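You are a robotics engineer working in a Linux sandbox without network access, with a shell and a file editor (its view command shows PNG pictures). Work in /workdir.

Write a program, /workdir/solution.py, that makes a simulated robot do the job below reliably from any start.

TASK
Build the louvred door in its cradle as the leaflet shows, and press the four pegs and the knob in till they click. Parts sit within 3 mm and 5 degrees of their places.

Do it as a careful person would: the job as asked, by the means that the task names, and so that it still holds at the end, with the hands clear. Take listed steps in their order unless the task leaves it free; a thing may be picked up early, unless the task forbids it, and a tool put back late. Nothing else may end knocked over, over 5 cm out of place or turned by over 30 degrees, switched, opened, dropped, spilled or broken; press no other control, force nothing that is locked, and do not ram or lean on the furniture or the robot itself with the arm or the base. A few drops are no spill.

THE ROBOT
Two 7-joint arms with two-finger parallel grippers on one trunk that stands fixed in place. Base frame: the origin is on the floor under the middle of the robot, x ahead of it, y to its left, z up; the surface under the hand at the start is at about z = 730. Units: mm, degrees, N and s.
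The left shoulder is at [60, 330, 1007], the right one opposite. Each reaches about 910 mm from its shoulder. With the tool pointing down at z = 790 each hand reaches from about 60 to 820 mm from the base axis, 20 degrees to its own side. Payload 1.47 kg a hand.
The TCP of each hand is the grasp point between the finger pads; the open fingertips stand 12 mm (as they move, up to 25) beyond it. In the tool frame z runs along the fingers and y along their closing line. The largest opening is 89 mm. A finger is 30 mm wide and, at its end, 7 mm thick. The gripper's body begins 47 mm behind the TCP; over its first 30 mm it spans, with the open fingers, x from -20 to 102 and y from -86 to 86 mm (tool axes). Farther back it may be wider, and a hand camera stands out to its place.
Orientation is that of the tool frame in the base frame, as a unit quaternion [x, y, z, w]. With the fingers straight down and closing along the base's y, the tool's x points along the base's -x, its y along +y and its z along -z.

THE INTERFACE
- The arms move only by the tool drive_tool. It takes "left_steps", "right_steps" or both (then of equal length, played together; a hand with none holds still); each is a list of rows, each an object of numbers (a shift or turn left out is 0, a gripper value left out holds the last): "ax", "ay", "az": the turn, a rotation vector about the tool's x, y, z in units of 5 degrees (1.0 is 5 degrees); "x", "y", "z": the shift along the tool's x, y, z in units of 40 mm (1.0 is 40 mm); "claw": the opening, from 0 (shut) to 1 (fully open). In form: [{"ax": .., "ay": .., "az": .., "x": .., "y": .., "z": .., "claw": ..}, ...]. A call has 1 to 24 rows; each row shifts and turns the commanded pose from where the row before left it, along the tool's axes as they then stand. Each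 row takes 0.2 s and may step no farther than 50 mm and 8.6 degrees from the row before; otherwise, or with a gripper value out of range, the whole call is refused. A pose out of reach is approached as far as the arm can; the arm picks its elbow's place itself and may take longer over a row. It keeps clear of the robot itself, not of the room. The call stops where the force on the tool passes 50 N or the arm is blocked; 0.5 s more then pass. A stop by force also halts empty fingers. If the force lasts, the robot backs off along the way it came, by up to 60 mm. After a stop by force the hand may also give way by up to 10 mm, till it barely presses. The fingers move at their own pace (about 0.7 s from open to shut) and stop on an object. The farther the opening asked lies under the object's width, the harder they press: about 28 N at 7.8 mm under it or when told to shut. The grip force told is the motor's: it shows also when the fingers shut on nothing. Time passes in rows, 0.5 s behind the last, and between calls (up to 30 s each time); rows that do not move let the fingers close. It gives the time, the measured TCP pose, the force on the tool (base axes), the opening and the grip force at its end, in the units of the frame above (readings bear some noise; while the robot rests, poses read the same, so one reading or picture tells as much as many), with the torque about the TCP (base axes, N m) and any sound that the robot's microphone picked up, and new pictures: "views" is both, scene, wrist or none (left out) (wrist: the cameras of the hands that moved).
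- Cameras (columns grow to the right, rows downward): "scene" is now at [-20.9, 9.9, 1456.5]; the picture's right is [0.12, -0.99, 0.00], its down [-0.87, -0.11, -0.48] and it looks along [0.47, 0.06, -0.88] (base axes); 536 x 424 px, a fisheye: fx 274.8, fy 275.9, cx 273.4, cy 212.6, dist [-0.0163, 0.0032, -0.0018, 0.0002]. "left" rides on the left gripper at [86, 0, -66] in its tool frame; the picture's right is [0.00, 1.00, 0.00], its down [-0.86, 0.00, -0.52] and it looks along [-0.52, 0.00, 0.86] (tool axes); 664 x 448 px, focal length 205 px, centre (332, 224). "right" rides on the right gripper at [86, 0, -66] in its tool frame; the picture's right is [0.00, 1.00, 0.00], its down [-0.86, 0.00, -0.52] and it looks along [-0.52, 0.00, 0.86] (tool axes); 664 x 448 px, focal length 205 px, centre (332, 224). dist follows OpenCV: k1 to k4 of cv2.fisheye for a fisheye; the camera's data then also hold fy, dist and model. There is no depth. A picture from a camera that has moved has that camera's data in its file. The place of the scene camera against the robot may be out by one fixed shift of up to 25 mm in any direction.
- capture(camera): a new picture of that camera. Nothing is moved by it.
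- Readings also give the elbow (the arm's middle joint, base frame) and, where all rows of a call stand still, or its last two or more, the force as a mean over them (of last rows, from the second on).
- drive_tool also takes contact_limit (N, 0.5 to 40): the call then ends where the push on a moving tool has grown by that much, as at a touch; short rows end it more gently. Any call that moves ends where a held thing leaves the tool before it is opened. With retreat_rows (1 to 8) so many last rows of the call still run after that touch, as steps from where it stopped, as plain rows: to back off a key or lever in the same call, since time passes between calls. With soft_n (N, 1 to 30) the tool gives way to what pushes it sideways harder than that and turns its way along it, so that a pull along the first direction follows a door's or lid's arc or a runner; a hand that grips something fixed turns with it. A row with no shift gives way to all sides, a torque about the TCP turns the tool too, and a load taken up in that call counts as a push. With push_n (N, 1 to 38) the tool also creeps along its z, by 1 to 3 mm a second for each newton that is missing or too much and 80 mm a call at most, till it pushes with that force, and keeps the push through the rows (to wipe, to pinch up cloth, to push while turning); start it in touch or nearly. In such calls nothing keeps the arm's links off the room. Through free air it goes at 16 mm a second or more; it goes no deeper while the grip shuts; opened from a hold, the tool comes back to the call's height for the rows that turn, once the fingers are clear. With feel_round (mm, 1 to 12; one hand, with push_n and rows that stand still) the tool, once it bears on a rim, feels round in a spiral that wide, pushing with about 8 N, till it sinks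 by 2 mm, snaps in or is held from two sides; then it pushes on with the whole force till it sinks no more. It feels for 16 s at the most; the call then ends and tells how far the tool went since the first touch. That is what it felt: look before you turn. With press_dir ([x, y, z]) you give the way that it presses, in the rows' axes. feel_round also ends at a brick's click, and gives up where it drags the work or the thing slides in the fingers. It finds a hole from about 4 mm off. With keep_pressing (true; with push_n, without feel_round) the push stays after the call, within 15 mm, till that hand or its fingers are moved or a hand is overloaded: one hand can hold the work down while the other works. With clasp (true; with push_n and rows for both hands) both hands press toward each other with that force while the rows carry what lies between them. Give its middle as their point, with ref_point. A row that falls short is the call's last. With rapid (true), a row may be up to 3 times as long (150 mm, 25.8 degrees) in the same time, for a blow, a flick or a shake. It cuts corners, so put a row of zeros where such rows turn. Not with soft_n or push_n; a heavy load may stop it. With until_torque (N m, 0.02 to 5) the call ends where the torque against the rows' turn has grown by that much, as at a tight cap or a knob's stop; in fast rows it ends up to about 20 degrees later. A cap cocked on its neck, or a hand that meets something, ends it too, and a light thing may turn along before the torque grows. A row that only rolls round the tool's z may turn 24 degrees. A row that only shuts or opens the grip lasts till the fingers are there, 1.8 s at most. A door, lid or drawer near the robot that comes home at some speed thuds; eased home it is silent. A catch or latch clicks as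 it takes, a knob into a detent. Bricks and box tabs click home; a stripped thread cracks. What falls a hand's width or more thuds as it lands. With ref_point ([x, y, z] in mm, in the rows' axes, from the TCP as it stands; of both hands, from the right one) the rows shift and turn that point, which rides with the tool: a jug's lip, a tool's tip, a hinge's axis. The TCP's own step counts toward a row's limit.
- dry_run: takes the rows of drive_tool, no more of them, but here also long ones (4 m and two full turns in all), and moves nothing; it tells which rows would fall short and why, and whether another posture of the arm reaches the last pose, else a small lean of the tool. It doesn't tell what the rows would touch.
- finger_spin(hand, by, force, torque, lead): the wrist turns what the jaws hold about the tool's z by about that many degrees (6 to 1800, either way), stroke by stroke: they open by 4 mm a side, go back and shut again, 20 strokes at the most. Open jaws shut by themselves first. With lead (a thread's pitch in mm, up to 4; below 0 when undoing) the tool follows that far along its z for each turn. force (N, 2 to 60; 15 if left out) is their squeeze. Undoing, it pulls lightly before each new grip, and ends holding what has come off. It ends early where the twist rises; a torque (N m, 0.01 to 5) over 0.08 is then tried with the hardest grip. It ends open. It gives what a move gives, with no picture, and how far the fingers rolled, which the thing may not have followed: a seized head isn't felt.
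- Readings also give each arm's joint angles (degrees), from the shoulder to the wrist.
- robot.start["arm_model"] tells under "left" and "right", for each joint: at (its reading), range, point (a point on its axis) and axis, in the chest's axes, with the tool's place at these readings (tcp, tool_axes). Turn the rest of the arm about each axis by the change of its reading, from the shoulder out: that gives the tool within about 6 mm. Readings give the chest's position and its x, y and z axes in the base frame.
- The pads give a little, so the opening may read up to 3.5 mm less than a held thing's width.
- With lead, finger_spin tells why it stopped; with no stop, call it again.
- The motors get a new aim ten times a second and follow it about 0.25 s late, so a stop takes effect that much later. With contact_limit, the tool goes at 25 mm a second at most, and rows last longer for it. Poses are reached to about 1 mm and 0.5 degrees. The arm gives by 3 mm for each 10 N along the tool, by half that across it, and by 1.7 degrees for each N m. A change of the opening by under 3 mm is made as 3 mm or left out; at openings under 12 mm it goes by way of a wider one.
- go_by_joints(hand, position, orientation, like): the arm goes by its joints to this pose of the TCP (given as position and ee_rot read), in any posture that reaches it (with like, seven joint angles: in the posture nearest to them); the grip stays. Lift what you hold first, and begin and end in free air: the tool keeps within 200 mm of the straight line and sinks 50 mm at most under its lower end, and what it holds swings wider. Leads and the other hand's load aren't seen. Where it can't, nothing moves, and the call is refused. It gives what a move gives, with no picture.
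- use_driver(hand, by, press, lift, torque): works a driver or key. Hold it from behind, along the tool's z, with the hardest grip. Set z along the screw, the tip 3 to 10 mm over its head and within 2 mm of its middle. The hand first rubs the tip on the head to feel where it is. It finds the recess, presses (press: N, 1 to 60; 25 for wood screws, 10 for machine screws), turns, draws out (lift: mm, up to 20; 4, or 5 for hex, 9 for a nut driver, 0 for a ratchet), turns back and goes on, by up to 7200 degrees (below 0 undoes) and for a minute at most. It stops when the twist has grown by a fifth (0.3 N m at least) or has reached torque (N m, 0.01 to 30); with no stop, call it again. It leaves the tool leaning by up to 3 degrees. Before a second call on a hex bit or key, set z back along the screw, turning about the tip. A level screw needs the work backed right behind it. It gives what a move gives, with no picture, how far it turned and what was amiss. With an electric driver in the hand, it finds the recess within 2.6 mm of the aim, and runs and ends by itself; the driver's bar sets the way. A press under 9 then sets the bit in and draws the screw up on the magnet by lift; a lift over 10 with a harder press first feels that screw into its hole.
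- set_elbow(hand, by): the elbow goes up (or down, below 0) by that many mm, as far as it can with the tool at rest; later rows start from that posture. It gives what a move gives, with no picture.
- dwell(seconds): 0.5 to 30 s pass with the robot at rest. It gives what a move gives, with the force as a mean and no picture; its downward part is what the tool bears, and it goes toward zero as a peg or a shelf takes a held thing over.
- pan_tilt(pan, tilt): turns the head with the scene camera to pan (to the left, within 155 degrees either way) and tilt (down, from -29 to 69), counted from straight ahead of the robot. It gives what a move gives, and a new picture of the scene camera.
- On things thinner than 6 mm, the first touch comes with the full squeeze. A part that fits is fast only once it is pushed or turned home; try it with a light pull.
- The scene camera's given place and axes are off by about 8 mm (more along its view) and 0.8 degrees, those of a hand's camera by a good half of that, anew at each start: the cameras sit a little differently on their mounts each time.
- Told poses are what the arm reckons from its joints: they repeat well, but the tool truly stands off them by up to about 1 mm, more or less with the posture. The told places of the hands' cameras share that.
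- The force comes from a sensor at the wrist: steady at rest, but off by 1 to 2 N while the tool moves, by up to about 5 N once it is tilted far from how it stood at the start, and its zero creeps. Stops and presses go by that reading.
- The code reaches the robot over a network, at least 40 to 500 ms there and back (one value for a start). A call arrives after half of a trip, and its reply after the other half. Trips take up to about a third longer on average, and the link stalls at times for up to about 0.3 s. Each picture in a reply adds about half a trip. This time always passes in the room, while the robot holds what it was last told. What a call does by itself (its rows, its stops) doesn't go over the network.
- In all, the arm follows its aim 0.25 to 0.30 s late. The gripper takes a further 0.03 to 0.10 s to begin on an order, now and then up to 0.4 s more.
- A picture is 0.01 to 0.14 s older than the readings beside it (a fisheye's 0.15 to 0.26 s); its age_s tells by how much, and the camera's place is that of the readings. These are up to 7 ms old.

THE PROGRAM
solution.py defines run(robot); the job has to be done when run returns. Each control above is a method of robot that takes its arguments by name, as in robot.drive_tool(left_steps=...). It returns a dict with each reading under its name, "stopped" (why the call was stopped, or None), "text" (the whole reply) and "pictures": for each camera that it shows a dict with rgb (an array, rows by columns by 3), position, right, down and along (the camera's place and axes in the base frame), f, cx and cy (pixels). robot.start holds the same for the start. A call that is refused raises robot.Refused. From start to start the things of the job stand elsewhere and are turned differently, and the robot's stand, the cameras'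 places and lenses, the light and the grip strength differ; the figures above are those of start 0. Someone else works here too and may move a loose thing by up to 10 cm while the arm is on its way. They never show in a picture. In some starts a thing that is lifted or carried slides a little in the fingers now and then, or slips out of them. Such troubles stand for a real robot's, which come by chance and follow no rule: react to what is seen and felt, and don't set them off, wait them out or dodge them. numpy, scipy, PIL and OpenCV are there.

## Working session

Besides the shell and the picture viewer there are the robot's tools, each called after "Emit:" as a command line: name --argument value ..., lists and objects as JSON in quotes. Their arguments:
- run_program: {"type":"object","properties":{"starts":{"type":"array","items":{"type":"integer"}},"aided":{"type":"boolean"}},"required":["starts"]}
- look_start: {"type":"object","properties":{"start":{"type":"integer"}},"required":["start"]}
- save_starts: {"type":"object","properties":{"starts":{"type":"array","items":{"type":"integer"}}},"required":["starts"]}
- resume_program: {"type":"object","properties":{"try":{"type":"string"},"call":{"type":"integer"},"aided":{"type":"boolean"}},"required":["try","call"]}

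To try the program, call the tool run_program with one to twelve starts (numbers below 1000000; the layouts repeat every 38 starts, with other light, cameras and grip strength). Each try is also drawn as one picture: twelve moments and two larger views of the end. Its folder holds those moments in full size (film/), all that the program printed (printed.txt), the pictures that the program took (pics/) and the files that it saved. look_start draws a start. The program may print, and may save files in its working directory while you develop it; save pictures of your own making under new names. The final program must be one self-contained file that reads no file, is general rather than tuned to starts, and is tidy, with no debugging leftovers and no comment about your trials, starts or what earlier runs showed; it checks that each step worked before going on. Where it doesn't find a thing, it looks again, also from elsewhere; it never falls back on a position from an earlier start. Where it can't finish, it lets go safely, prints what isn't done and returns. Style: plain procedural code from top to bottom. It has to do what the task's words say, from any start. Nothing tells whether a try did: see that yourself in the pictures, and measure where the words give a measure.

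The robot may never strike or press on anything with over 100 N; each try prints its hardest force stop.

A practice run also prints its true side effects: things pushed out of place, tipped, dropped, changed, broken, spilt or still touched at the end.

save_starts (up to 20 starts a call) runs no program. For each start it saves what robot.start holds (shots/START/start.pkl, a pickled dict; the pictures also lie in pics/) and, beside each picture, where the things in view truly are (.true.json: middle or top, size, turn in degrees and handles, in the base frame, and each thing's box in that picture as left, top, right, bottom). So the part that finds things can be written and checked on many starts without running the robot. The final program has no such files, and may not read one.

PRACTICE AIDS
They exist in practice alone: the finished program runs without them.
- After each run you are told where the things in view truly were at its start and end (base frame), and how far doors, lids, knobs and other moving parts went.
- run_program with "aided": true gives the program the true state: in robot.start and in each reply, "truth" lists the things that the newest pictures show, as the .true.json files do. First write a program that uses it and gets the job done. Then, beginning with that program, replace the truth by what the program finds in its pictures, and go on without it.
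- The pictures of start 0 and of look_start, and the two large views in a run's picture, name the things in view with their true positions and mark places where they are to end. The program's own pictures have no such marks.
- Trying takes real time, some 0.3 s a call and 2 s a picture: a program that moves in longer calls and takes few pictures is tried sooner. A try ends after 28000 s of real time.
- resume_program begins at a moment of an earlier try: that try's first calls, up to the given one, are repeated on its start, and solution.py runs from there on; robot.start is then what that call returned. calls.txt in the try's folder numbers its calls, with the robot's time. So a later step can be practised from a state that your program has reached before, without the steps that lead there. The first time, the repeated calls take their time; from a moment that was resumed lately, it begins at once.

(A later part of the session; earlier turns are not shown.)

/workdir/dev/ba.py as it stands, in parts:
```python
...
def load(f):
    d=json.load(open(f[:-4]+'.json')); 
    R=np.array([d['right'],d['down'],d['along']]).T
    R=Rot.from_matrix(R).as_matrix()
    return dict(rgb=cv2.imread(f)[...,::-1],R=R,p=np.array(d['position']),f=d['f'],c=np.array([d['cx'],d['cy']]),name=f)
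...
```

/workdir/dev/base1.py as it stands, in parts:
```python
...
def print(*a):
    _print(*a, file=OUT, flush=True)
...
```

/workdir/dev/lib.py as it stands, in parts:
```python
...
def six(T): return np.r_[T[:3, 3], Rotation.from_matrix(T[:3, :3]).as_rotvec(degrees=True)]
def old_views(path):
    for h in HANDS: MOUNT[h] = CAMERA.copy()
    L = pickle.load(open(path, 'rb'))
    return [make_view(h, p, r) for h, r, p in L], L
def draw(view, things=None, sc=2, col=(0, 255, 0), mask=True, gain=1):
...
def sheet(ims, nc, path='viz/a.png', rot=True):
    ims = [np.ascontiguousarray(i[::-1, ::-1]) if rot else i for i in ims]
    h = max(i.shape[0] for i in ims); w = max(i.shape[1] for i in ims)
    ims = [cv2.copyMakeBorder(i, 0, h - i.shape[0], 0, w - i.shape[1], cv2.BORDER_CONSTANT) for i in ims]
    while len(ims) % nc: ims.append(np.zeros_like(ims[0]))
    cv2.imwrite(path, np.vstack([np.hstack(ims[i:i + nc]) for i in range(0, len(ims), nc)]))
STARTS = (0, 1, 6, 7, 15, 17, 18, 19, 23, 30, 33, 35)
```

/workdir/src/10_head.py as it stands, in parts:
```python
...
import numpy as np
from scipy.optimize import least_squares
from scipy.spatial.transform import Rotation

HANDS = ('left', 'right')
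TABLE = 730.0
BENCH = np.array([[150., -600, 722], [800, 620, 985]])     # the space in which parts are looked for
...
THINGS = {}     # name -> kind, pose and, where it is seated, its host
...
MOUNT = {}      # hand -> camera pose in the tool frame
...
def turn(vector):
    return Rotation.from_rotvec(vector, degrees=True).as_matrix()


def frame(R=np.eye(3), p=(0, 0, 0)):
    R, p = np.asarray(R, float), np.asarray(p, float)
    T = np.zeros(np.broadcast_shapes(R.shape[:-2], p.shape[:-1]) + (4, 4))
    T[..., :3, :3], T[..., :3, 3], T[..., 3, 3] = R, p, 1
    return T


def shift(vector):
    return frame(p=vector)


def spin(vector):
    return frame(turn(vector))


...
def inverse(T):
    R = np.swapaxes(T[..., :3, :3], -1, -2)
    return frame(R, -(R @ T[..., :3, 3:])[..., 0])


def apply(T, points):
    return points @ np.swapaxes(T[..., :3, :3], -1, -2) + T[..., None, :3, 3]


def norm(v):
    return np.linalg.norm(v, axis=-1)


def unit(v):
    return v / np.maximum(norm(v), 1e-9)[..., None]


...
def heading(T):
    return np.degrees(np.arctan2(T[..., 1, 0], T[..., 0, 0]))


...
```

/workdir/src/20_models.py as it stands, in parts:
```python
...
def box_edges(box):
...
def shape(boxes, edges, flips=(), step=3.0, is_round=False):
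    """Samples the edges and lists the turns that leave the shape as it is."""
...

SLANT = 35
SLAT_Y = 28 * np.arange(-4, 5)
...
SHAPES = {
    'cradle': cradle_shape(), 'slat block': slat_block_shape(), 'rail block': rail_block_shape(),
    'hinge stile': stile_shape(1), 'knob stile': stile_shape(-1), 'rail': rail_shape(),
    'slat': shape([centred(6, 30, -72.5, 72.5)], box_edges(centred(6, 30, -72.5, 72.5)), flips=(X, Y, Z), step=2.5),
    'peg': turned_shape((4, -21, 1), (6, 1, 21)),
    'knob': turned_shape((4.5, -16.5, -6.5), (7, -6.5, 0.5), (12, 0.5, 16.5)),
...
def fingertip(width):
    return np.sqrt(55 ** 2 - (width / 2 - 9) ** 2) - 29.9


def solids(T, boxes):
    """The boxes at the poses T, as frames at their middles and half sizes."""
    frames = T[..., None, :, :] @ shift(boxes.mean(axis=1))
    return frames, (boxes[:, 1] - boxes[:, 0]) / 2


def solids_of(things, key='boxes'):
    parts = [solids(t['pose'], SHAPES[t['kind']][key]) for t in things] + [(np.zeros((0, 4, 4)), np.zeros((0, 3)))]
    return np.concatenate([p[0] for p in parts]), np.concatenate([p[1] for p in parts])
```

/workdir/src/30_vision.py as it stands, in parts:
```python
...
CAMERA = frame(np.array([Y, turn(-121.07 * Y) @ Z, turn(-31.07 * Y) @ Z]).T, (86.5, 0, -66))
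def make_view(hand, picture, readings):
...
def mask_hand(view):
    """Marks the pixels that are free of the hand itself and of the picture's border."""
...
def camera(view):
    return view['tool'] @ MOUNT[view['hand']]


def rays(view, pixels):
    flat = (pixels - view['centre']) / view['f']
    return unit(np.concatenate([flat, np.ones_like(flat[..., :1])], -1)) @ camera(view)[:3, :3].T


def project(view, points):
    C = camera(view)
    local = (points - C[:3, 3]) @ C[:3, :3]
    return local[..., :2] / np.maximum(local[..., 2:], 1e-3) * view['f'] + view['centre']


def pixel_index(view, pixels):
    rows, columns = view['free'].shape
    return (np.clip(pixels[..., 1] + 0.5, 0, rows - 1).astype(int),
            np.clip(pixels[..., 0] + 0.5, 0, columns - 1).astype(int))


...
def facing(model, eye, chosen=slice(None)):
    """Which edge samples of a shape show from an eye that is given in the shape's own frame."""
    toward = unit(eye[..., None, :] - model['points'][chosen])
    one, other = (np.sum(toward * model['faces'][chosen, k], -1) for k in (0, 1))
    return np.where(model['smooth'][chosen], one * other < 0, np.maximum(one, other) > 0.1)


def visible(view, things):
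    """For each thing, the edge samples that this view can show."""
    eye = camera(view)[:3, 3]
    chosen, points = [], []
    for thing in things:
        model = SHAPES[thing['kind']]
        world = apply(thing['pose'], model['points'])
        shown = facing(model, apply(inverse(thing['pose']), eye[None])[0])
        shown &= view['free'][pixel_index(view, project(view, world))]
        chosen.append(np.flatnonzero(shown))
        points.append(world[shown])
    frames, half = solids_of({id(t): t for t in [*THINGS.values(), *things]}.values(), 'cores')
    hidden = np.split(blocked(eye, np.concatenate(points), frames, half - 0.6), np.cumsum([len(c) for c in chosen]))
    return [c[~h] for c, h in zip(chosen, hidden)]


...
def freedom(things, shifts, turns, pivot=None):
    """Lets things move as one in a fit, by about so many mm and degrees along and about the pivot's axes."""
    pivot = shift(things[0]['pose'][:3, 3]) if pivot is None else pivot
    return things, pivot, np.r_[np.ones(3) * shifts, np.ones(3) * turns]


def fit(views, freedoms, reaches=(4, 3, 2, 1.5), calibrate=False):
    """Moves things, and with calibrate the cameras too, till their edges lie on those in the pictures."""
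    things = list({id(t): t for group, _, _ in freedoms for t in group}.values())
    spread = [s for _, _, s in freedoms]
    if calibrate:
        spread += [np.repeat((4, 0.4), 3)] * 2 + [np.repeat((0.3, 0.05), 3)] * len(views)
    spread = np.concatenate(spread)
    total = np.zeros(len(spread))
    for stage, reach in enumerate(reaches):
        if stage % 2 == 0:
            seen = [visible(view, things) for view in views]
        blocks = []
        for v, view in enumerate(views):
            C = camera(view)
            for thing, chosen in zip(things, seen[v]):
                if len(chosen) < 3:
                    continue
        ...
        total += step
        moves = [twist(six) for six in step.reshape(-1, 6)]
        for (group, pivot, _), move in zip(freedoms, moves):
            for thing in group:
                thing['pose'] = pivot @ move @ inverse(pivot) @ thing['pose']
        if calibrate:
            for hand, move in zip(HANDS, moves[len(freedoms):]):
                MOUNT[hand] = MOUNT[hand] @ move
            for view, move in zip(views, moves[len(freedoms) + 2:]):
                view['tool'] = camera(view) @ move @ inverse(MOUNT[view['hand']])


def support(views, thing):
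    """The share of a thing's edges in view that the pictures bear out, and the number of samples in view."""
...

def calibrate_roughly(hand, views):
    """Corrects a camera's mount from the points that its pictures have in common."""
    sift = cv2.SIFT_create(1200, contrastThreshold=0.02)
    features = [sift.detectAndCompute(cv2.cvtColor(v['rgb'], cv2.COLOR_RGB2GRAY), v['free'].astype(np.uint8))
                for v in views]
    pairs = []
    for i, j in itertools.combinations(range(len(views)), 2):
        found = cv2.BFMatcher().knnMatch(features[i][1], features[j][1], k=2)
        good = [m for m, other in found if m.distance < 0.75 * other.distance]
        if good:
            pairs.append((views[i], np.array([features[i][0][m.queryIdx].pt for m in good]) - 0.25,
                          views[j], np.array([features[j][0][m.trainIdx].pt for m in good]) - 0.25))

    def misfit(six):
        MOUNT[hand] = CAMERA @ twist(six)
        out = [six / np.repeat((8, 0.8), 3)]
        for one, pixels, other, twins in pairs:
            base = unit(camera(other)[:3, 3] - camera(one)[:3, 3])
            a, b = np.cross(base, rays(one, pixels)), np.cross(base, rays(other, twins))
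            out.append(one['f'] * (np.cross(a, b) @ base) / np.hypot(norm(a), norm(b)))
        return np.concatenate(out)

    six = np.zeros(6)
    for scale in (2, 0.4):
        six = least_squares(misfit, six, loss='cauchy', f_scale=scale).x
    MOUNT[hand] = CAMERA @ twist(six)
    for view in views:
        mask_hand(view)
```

View /workdir/viz/a.png

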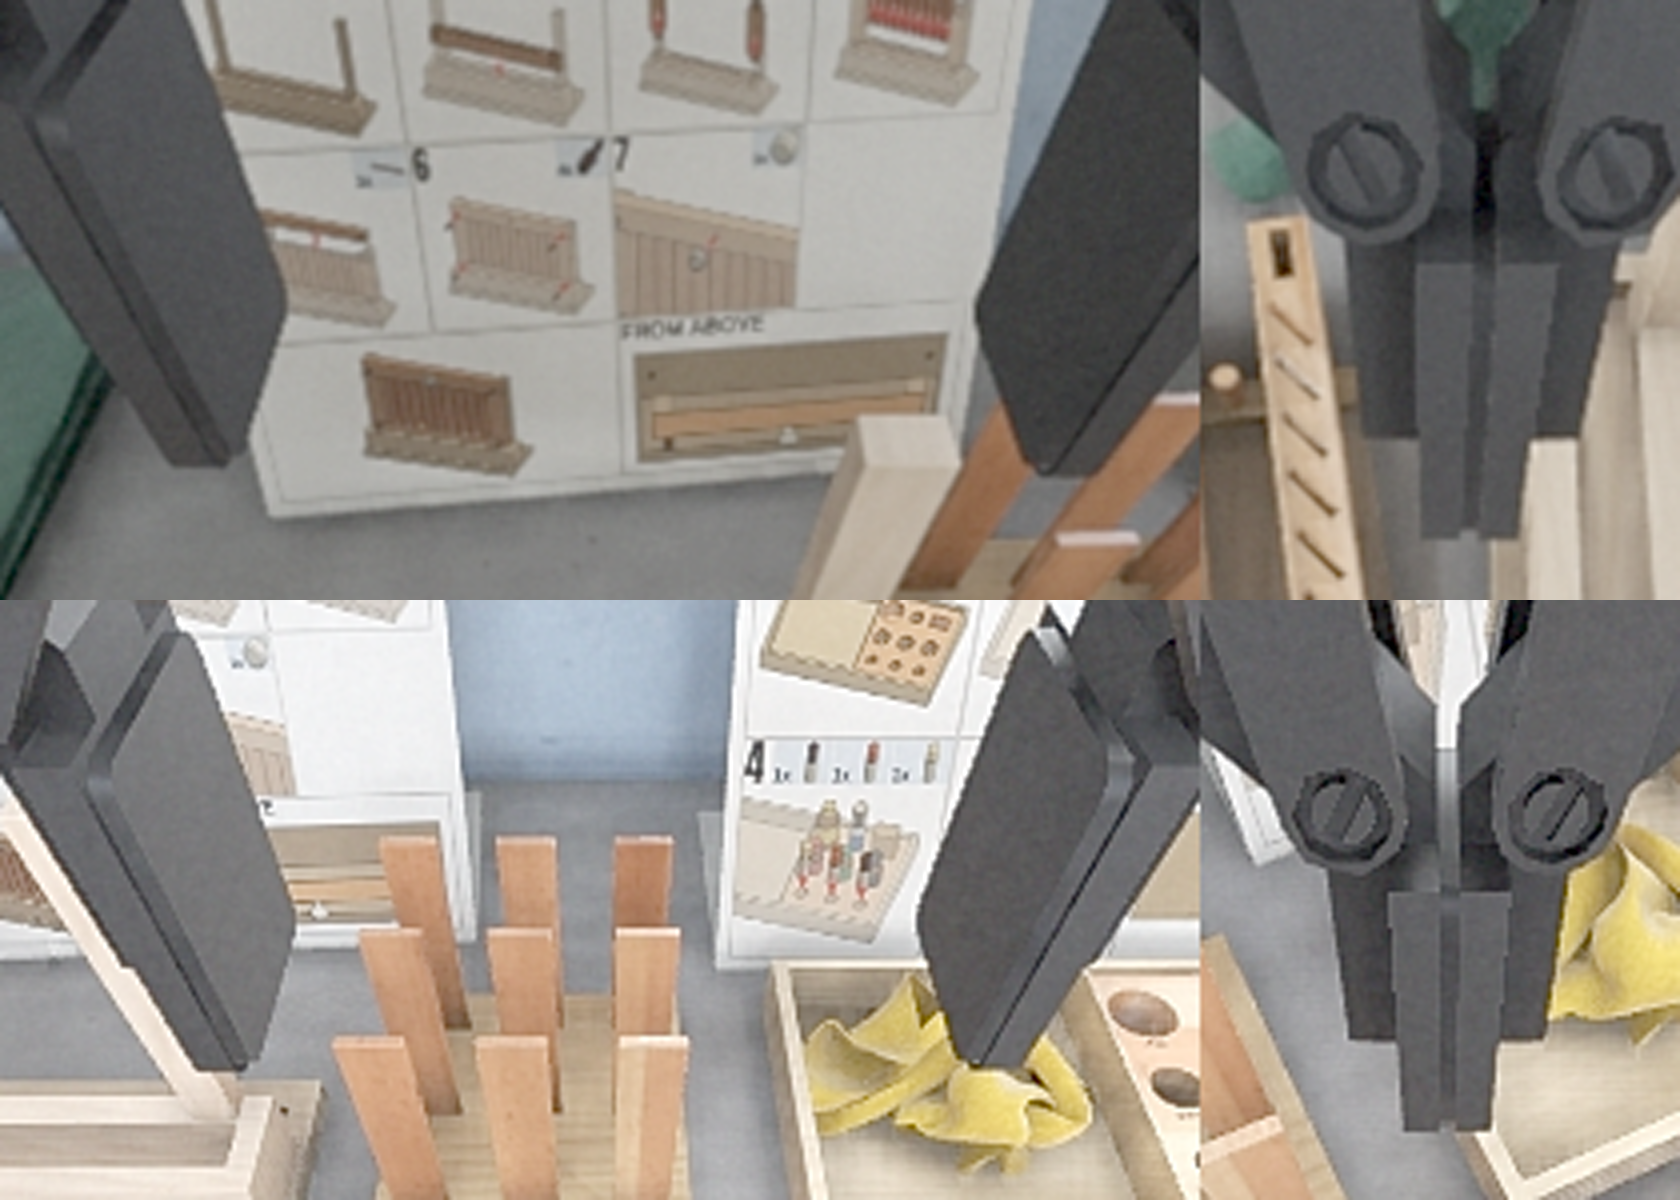

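```bash
cd /workdir; python - <<'E'
import re
s=open('src/30_vision.py').read()
s=s[:s.index('def calibrate_roughly')].rstrip()+'\n'
s=s.replace("""        shown &= view['free'][pixel_index(view, project(view, world))]
""","""        shown &= thing['view'] is view if 'view' in thing else view['free'][pixel_index(view, project(view, world))]
""")
s=s.replace("""    frames, half = solids_of({id(t): t for t in [*THINGS.values(), *things]}.values(), 'cores')
""","""    present = {id(t): t for t in [*THINGS.values(), *things] if t.get('view', view) is view}
    frames, half = solids_of(present.values(), 'cores')
""")
s=s.replace("""                if calibrate:
                    movers += [(len(freedoms) + HANDS.index(view['hand']), C, -1), (len(freedoms) + 2 + v, C, -1)]
""","""                if calibrate:
                    movers.append((len(freedoms) + HANDS.index(view['hand']), C, -1))
                if calibrate and 'view' not in thing:
                    movers.append((len(freedoms) + 2 + v, C, -1))
""")
s=s.replace("""            for view, move in zip(views, moves[len(freedoms) + 2:]):
                view['tool'] = camera(view) @ move @ inverse(MOUNT[view['hand']])
""","""            for view, move in zip(views, moves[len(freedoms) + 2:]):
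                before, view['tool'] = view['tool'], camera(view) @ move @ inverse(MOUNT[view['hand']])
                for finger in [t for t in things if t.get('view') is view]:
                    finger['pose'] = view['tool'] @ inverse(before) @ finger['pose']
""")
open('src/30_vision.py','w').write(s)
s=open('src/20_models.py').read()
s=s.replace("""SLANT = 35""","""def finger_shape():
    \"\"\"A finger, from the middle of its pad's end.\"\"\"
    plate, rib = ((-15.5, 0, -40), (15.5, 7, 0)), ((-8, 7, -30), (8, 13.5, -6.5))
    edges = [e for e in box_edges(plate) + box_edges(rib) if max(e[0][2], e[1][2]) > -10]
    return shape([plate, rib], edges, step=1.5)


SLANT = 35""")
s=s.replace("""    'peg': turned""","""    'finger': finger_shape(), 'peg': turned""")
s+='''

def gaps(A, half_a, B, half_b):
    """The gap between pairs of boxes along their best separating axis; below zero they overlap."""
    relative = inverse(A) @ B
    R, middle = relative[:, :3, :3], relative[:, :3, 3:]
    own, other = np.broadcast_to(np.eye(3), R.shape), R.transpose(0, 2, 1)
    crossed = np.cross(own[:, :, None], other[:, None]).reshape(-1, 9, 3)
    axes = np.concatenate([own, other, np.where(norm(crossed)[..., None] > 1e-3, unit(crossed), X)], 1)
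    return (abs(axes @ middle) - abs(axes) @ half_a[..., None] - abs(axes @ R) @ half_b[..., None]).max(axis=(1, 2))


def clearance(movers, obstacles, cap=20):
    """For each pose and box of the movers, the gap to the nearest obstacle, up to cap."""
    (frames, half), (others, other_half) = movers, obstacles
    A, half = frames.reshape(-1, 4, 4), np.broadcast_to(half, frames.shape[:-2] + (3,)).reshape(-1, 3)
    extent = (abs(A[:, :3, :3]) @ half[..., None])[..., 0] + cap
    low, high = A[:, :3, 3] - extent, A[:, :3, 3] + extent
    extent = (abs(others[:, :3, :3]) @ other_half[..., None])[..., 0]
    near = np.ones((len(A), len(others)), bool)
    for k in range(3):
        near &= (low[:, k, None] < others[:, k, 3] + extent[:, k]) & (high[:, k, None] > others[:, k, 3] - extent[:, k])
    a, b = np.nonzero(near)
    out = np.full(len(A), float(cap))
    for i in range(0, len(a), 20000):
        j, k = a[i:i + 20000], b[i:i + 20000]
        np.minimum.at(out, j, gaps(A[j], half[j], others[k], other_half[k]))
    return out.reshape(frames.shape[:-2])
'''
open('src/20_models.py','w').write(s)
s=open('src/10_head.py').read().replace("from scipy.optimize import least_squares\n","")
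open('src/10_head.py','w').write(s)
E
cat > src/40_find.py <<'E'


# ---------------------------------------------------------------- finding things

def edge_map(view):
    """For eight directions, how well each pixel would do for an edge that runs that way."""
    if 'edges' not in view:
        dx, dy = (cv2.Sobel(view['image'], -1, *order) / 8 for order in ((1, 0), (0, 1)))
        doubled = np.sum((dx + 1j * dy) ** 2, axis=2)
        slope = np.sqrt(doubled) / (25 + view['image'].mean(2))
        edges = cv2.Canny((1e4 * slope.real).astype(np.int16), (1e4 * slope.imag).astype(np.int16), 350, 600, L2gradient=True)
        layers = []
        for k in range(8):
            wanted = (edges > 0) & (np.cos(np.angle(doubled) - np.pi * (k / 4 + 1)) > 0.77)
            near = np.exp(-(cv2.distanceTransform((~wanted).astype(np.uint8), cv2.DIST_L2, 3) / 2) ** 2)
            layers.append(near - 0.7 * cv2.blur(near, (21, 21)) - 0.1)
        view['edges'] = np.array(layers, np.float16)
    return view['edges']


def evidence(view, points, tangents, masked=True):
    pixels = project(view, points)
    way = project(view, points + tangents) - pixels
    layer = np.round(np.arctan2(way[..., 1], way[..., 0]) * 8 / np.pi).astype(int) % 8
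    at = pixel_index(view, pixels)
    return edge_map(view)[(layer, *at)].astype(float) * (view['free'][at] if masked else 1)


def pose_scores(views, kind, poses, count, masked=True):
    """How well about count edge samples of a shape at each of these poses agree with the pictures."""
    model = SHAPES[kind]
    chosen = slice(0, None, max(1, len(model['points']) // count) | 1)
    points, tangents = apply(poses, model['points'][chosen]), model['tangent'][chosen] @ poses[:, :3, :3].transpose(0, 2, 1)
    total, back = np.zeros(len(poses)), inverse(poses)
    for view in views:
        shown = facing(model, apply(back, camera(view)[None, :3, 3])[:, 0], chosen)
        total += np.bincount(np.nonzero(shown)[0], evidence(view, points[shown], tangents[shown], masked), len(poses))
    return total / points.shape[1]


def fingers_in(view):
    pad = shift((0, view['width'] / 2, fingertip(view['width'])))
    return [dict(kind='finger', view=view, pose=view['tool'] @ spin(side * Z) @ pad) for side in (0, 180)]


def calibrate_on_fingers(views):
    """Finds how each hand camera sits on its mount from where it sees that hand's fingers."""
    for hand, (reach, step) in itertools.product(HANDS, ((12, 1.5), (1.5, 0.5))):
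        offsets = shift(list(itertools.product(np.arange(-reach, reach + 0.1, step), repeat=3)))
        scores = sum(pose_scores([v], 'finger', v['tool'] @ inverse(offsets) @ inverse(v['tool']) @ finger['pose'], 40, False)
                     for v in views if v['hand'] == hand for finger in fingers_in(v))
        MOUNT[hand] = offsets[scores.argmax()] @ MOUNT[hand]
    fit(views, [freedom(sum(map(fingers_in, views), []), 1e-3, 1e-3)], (2, 1.5), calibrate=True)
    for view in views:
        mask_hand(view)


def flat_lines(view):
    """The straight edges of a picture that no known thing accounts for."""
    if 'lines' not in view:
        found = cv2.createLineSegmentDetector(scale=1.0).detect(view['image'][..., 0].astype(np.uint8))[0]
        view['lines'] = np.zeros((0, 2, 2)) if found is None else found.reshape(-1, 2, 2).astype(float)
    usable = view['free'].astype(np.uint8)
    things = list(THINGS.values())
    for thing, chosen in zip(things, visible(view, things) if things else []):
        for pixel in project(view, apply(thing['pose'], SHAPES[thing['kind']]['points'][chosen])):
            cv2.circle(usable, tuple(np.round(pixel).astype(int).tolist()), 2, 0, -1)
    lines = view['lines'][norm(view['lines'][:, 1] - view['lines'][:, 0]) > 9]
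    return lines[usable[pixel_index(view, along_lines(lines, 8))].mean(1) > 0.45]


def along_lines(lines, count):
    return lines[:, :1] + ((np.arange(count) + 0.5) / count)[:, None] * (lines[:, 1:] - lines[:, :1])


def space_lines(views, shortest=9):
    """Straight edges in space from pairs of pictures, best first, and their scores in all the pictures."""
    flat = [lines[norm(lines[:, 1] - lines[:, 0]) > shortest] for lines in map(flat_lines, views)]
    sights = [rays(view, lines) for view, lines in zip(views, flat)]
    planes = [unit(np.cross(s[:, 0], s[:, 1])) for s in sights]
    eyes = [camera(view)[:3, 3] for view in views]
    found, sources = [np.zeros((0, 2, 3))], [np.zeros((0, 2), int)]
    for i, j in itertools.combinations(range(len(views)), 2):
        depth = (planes[j] @ (eyes[j] - eyes[i])) / (sights[i] @ planes[j].T + 1e-9)
        height = eyes[i][2] + depth * sights[i][..., 2:]
        likely = np.all((depth > 40) & (height > BENCH[0, 2]) & (height < BENCH[1, 2]), axis=1)
        a, b = np.nonzero(likely & (abs(planes[i] @ planes[j].T) < 0.98))
        lines = eyes[i] + depth[a, :, b][..., None] * sights[i][a]
        start, way = flat[j][b, :1], flat[j][b, 1:] - flat[j][b, :1]
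        span = np.sort(np.sum((project(views[j], lines) - start) * way, -1) / np.sum(way * way, -1), axis=1)
        shared = np.minimum(span[:, 1], 1) - np.maximum(span[:, 0], 0)
        good = (shared > 0.5 * np.maximum(span[:, 1] - span[:, 0], 1)) & np.all((lines > BENCH[0]) & (lines < BENCH[1]), axis=(1, 2))
        found.append(lines[good])
        sources.append(np.c_[a[good] + 10000 * i, b[good] + 10000 * j])
    lines, sources = np.concatenate(found), np.concatenate(sources)
    points, tangents = along_lines(lines, 6), unit(lines[:, 1:] - lines[:, :1])
    scores = sum(np.maximum(evidence(view, points, tangents).mean(1), -0.1) for view in views)
    used, kept = set(), []
    for k in np.argsort(-scores)[:np.sum(scores > 1.2)]:
        if not used.issuperset(sources[k]):
            kept.append(k)
        used.update(sources[k])
    return lines[kept], scores[kept]


def line_frames(starts, ends, hints):
    way = unit(ends - starts)
    side = unit(np.cross(hints, way) + 1e-6 * np.cross(Y, way))
    return frame(np.stack([side, np.cross(way, side), way], -1), starts)


def poses_on_lines(kind, lines):
    """Poses that lay one of a shape's long edges on one of the lines."""
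    model = SHAPES[kind]
    length = norm(model['edges'][:, 1] - model['edges'][:, 0])
    edges, anchors = model['edges'][length > 0.6 * length.max()][::16 if model['round'] else 1], []
    for anchor in np.concatenate([line_frames(edges[:, k], edges[:, 1 - k], edges[:, 2]) for k in (0, 1)]):
        if not any(abs(model['flips'] @ anchor - other)[:, :3, 2:].max(axis=(1, 2)).min() < 0.01 for other in anchors):
            anchors.append(anchor)
    share = norm(lines[:, 1] - lines[:, 0]) / length.max()
    lines = lines[(share > 0.25) & (share < (2.2 if model['round'] else 1.15))][:300]
    ends = np.concatenate([line_frames(lines[:, k], lines[:, 1 - k], Z) for k in (0, 1)])
    rolls = spin(np.arange(0, 360, 30 if model['round'] else 15)[:, None] * Z)
    return ((ends[:, None] @ rolls)[:, :, None] @ inverse(np.array(anchors))).reshape(-1, 4, 4)


def upright(poses, height=None):
    places = poses[..., :3, 3] if height is None else poses[..., :3, 3] * (1, 1, 0) + height * Z
    return frame(turn(heading(poses)[..., None] * Z), places)


def lowest(kind, poses):
    frames, half = solids(poses, SHAPES[kind]['boxes'])
    return (frames[..., 2, 3] - np.sum(abs(frames[..., 2, :3]) * half, -1)).min(-1)


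def apart(kind, poses, other):
    """How far the ends of a shape at these poses lie from where they are at the other pose, mm."""
    model = SHAPES[kind]
    ends = np.array([model['boxes'][:, 0].min(0), model['boxes'][:, 1].max(0)]) * ((0, 0, 1) if model['round'] else 1)
    ends = np.concatenate([ends, ends * (-1, 1, 1)])
    return norm(apply(poses, ends)[..., None, :, :] - apply(other @ model['flips'], ends)).max(-1).min(-1)


def overlap(kind, poses):
    return -clearance(solids(poses, SHAPES[kind]['cores']), solids_of(THINGS.values(), 'cores'), 0).min(-1)


def best_poses(views, kind, poses, keep):
    """The few distinct poses that agree best with the pictures and run into no known thing."""
    for count, share in ((30, 1500), (120, 400)):
        poses = poses[np.argsort(-pose_scores(views, kind, poses, count))[:share]]
    poses, out = poses[overlap(kind, poses) < 6], []
    while len(poses) and len(out) < keep:
        out.append(poses[0])
        poses = poses[apart(kind, poses, poses[0]) > 7]
    return out


FIXTURES = ('cradle', 'rail block', 'slat block')


def candidates(views, kind, poses, keep=6):
    """Fits the likeliest of these poses and returns them as things with their support, best first."""
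    if kind in FIXTURES:
        poses = upright(poses[(poses[:, 2, 2] > 0.985) & (abs(poses[:, 2, 3] - TABLE) < 12)], TABLE)
    poses, out = poses[lowest(kind, poses) > TABLE - 12], []
    for pose in best_poses(views, kind, poses, keep) if len(poses) else []:
        thing = dict(kind=kind, pose=pose)
        fit(views, [freedom([thing], (5, 5, 0.5), (0.1, 0.1, 3)) if kind in FIXTURES else freedom([thing], 5, 6)])
        if overlap(kind, thing['pose']) < 3:
            thing['support'], thing['count'] = support(views, thing)
            out.append(thing)
    return sorted(out, key=lambda t: -t['support'])
E
cat >> dev/lib.py <<'E'
def survey_views(s):
    views, L = old_views(f'runs/009_start{s}/log.pkl'); st = pickle.load(open(f'shots/{s}/start.pkl', 'rb'))
    return views, [make_view(h, st['pictures'][h], st) for h in HANDS], L
def mounts(): return [np.r_[MOUNT[h][:3,3]-CAMERA[:3,3],six(inverse(CAMERA)@MOUNT[h])[3:]] for h in HANDS]
E
cat > dev/t3.py <<'E'
exec(open('dev/lib.py').read())
for s in STARTS[:int(sys.argv[1])]:
    THINGS.clear(); views,op,L=survey_views(s); t=time.time()
    calibrate_on_fingers(op+[views[0],views[4],views[6],views[9]]); [mask_hand(v) for v in views]
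    print(s,mounts(),round(time.time()-t,1)); t=time.time()
    lines,sc=space_lines(views,25); print(len(lines),round(time.time()-t,1))
    for kind in ('cradle','hinge stile','knob stile','rail block','slat block'):
        t=time.time(); P=poses_on_lines(kind,lines); c=candidates(views,kind,P,4)
        print('  ',kind,len(P),[(round(x['support'],2),x['count']) for x in c],six(c[0]['pose']) if c else None,round(time.time()-t,1))
        if c: THINGS[kind]=c[0]
    t=time.time()
    fit(views+op,[freedom([THINGS[k]],(5,5,0.3),(0.05,0.05,2)) if k in FIXTURES else freedom([THINGS[k]],5,3) for k in THINGS]+[freedom(sum(map(fingers_in,views+op),[]),1e-3,1e-3)],calibrate=True)
    print(mounts(),round(time.time()-t,1),[round(support(views,x)[0],2) for x in THINGS.values()],six(THINGS['hinge stile']['pose']),L[0][1]['truth'][0]['centre'])
sheet([draw(views[k]) for k in (2,8)],1)
E
python dev/t3.py 3
```

```text
0 [array([-8.04,  5.51,  9.9 ,  0.03, -0.55,  0.05]), array([-3.82,  4.02,  0.44,  0.15, -0.28,  0.72])] 0.9
904 0.9
   cradle 273600 [(np.float64(0.48), 11539), (np.float64(0.4), 11500), (np.float64(0.39), 11330), (np.float64(0.36), 12076)] [495.83 207.56 726.27  -0.19  -0.1   -0.6 ] 1.2
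   hinge stile 115200 [(np.float64(0.5), 5192), (np.float64(0.49), 5274), (np.float64(0.47), 5257), (np.float64(0.47), 5260)] [378.11 254.06 760.02   0.44  -2.12   9.91] 5.4
   knob stile 115200 [(np.float64(0.54), 2953), (np.float64(0.52), 3138), (np.float64(0.5), 3131), (np.float64(0.39), 4044)] [310.36 245.24 757.56  -0.41  -0.9    9.89] 5.2
   rail block 230400 [(np.float64(0.46), 3300), (np.float64(0.39), 3247), (np.float64(0.32), 3406), (np.float64(0.31), 3349)] [ 352.34 -109.57  729.38    0.07    0.04   -0.58] 0.7
   slat block 115200 [(np.float64(0.44), 2841), (np.float64(0.37), 2823), (np.float64(0.34), 2785)] [ 552.45 -109.81  728.68    0.03    0.02    2.31] 0.4
[array([-7.48,  4.78, 10.24, -0.3 , -0.26, -0.57]), array([-3.36,  2.76,  0.44,  0.04,  0.33,  0.17])] 0.6 [np.float64(0.81), np.float64(0.89), np.float64(0.95), np.float64(0.8), np.float64(0.76)] [376.9  255.61 760.03  -0.12  -0.38   9.99] [377.0, 256.0, 763.0]
1 [array([-2.83,  4.14,  4.29,  0.14, -0.31,  0.15]), array([ 2.39,  5.57,  1.47,  0.05, -0.21,  0.76])] 0.8
639 0.8
   cradle 205440 [(np.float64(0.53), 12898), (np.float64(0.46), 12371), (np.float64(0.46), 12664), (np.float64(0.39), 13525)] [595.17 157.87 728.32  -0.2    0.04  -0.73] 1.2
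   hinge stile 88704 [(np.float64(0.55), 5718), (np.float64(0.55), 5605), (np.float64(0.55), 5592), (np.float64(0.55), 5707)] [483.16 219.54 761.3   -0.37  -0.07   7.09] 4.3
   knob stile 88704 [(np.float64(0.56), 3381), (np.float64(0.55), 3332), (np.float64(0.45), 4181), (np.float64(0.41), 4641)] [416.59 211.63 759.63  -0.37  -0.62   6.92] 4.0
   rail block 230400 [(np.float64(0.38), 3741), (np.float64(0.36), 3713), (np.float64(0.28), 4030), (np.float64(0.28), 4075)] [ 451.24 -158.94  729.95    0.01   -0.01   -0.47] 0.7
   slat block 115200 [(np.float64(0.39), 2819), (np.float64(0.39), 2819), (np.float64(0.25), 2884), (np.float64(0.24), 2916)] [ 644.92 -166.23  731.53    0.11   -0.01   -0.87] 0.4
[array([-2.46,  2.95,  2.92,  0.19,  0.2 , -0.63]), array([ 3.19,  5.09, -1.36, -0.04, -0.1 ,  0.21])] 0.6 [np.float64(0.81), np.float64(0.85), np.float64(0.89), np.float64(0.72), np.float64(0.67)] [482.12 220.71 761.88  -0.04  -0.9    7.74] [482.0, 220.0, 763.0]
6 [array([-0.59,  3.28,  1.25,  0.15, -0.24,  0.61]), array([ 5.27,  3.5 ,  7.13,  0.01, -0.56,  0.9 ])] 0.8
1139 0.8
   cradle 288000 [(np.float64(0.43), 9503), (np.float64(0.42), 9534), (np.float64(0.4), 9666), (np.float64(0.36), 9280)] [449.79 308.42 729.13  -0.02  -0.36  -0.45] 1.0
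   hinge stile 115200 [(np.float64(0.49), 4325), (np.float64(0.49), 4171), (np.float64(0.48), 4255), (np.float64(0.46), 4325)] [ 321.78  312.96  753.76    2.79   -0.45 -177.86] 5.5
   knob stile 115200 [(np.float64(0.49), 4612), (np.float64(0.48), 4713), (np.float64(0.38), 3644), (np.float64(0.38), 3966)] [652.41 224.48 753.45   2.72  73.61  -6.29] 5.3
   rail block 230400 [(np.float64(0.37), 3821), (np.float64(0.33), 3819), (np.float64(0.31), 3847), (np.float64(0.3), 3825)] [306.36 -10.56 729.94   0.08   0.05  -0.8 ] 0.6
   slat block 115200 [(np.float64(0.38), 3581), (np.float64(0.37), 3459), (np.float64(0.32), 3446), (np.float64(0.32), 3481)] [499.17 -43.92 729.98  -0.05  -0.04   1.55] 0.4
[array([ 0.05,  2.52,  0.27, -0.34,  0.1 ,  0.31]), array([ 5.55,  2.77,  4.43,  0.24, -0.36,  0.24])] 0.6 [np.float64(0.74), np.float64(0.72), np.float64(0.46), np.float64(0.7), np.float64(0.7)] [ 322.37  313.47  759.45    0.78   -0.69 -177.8 ] [322.0, 312.0, 763.0]
```

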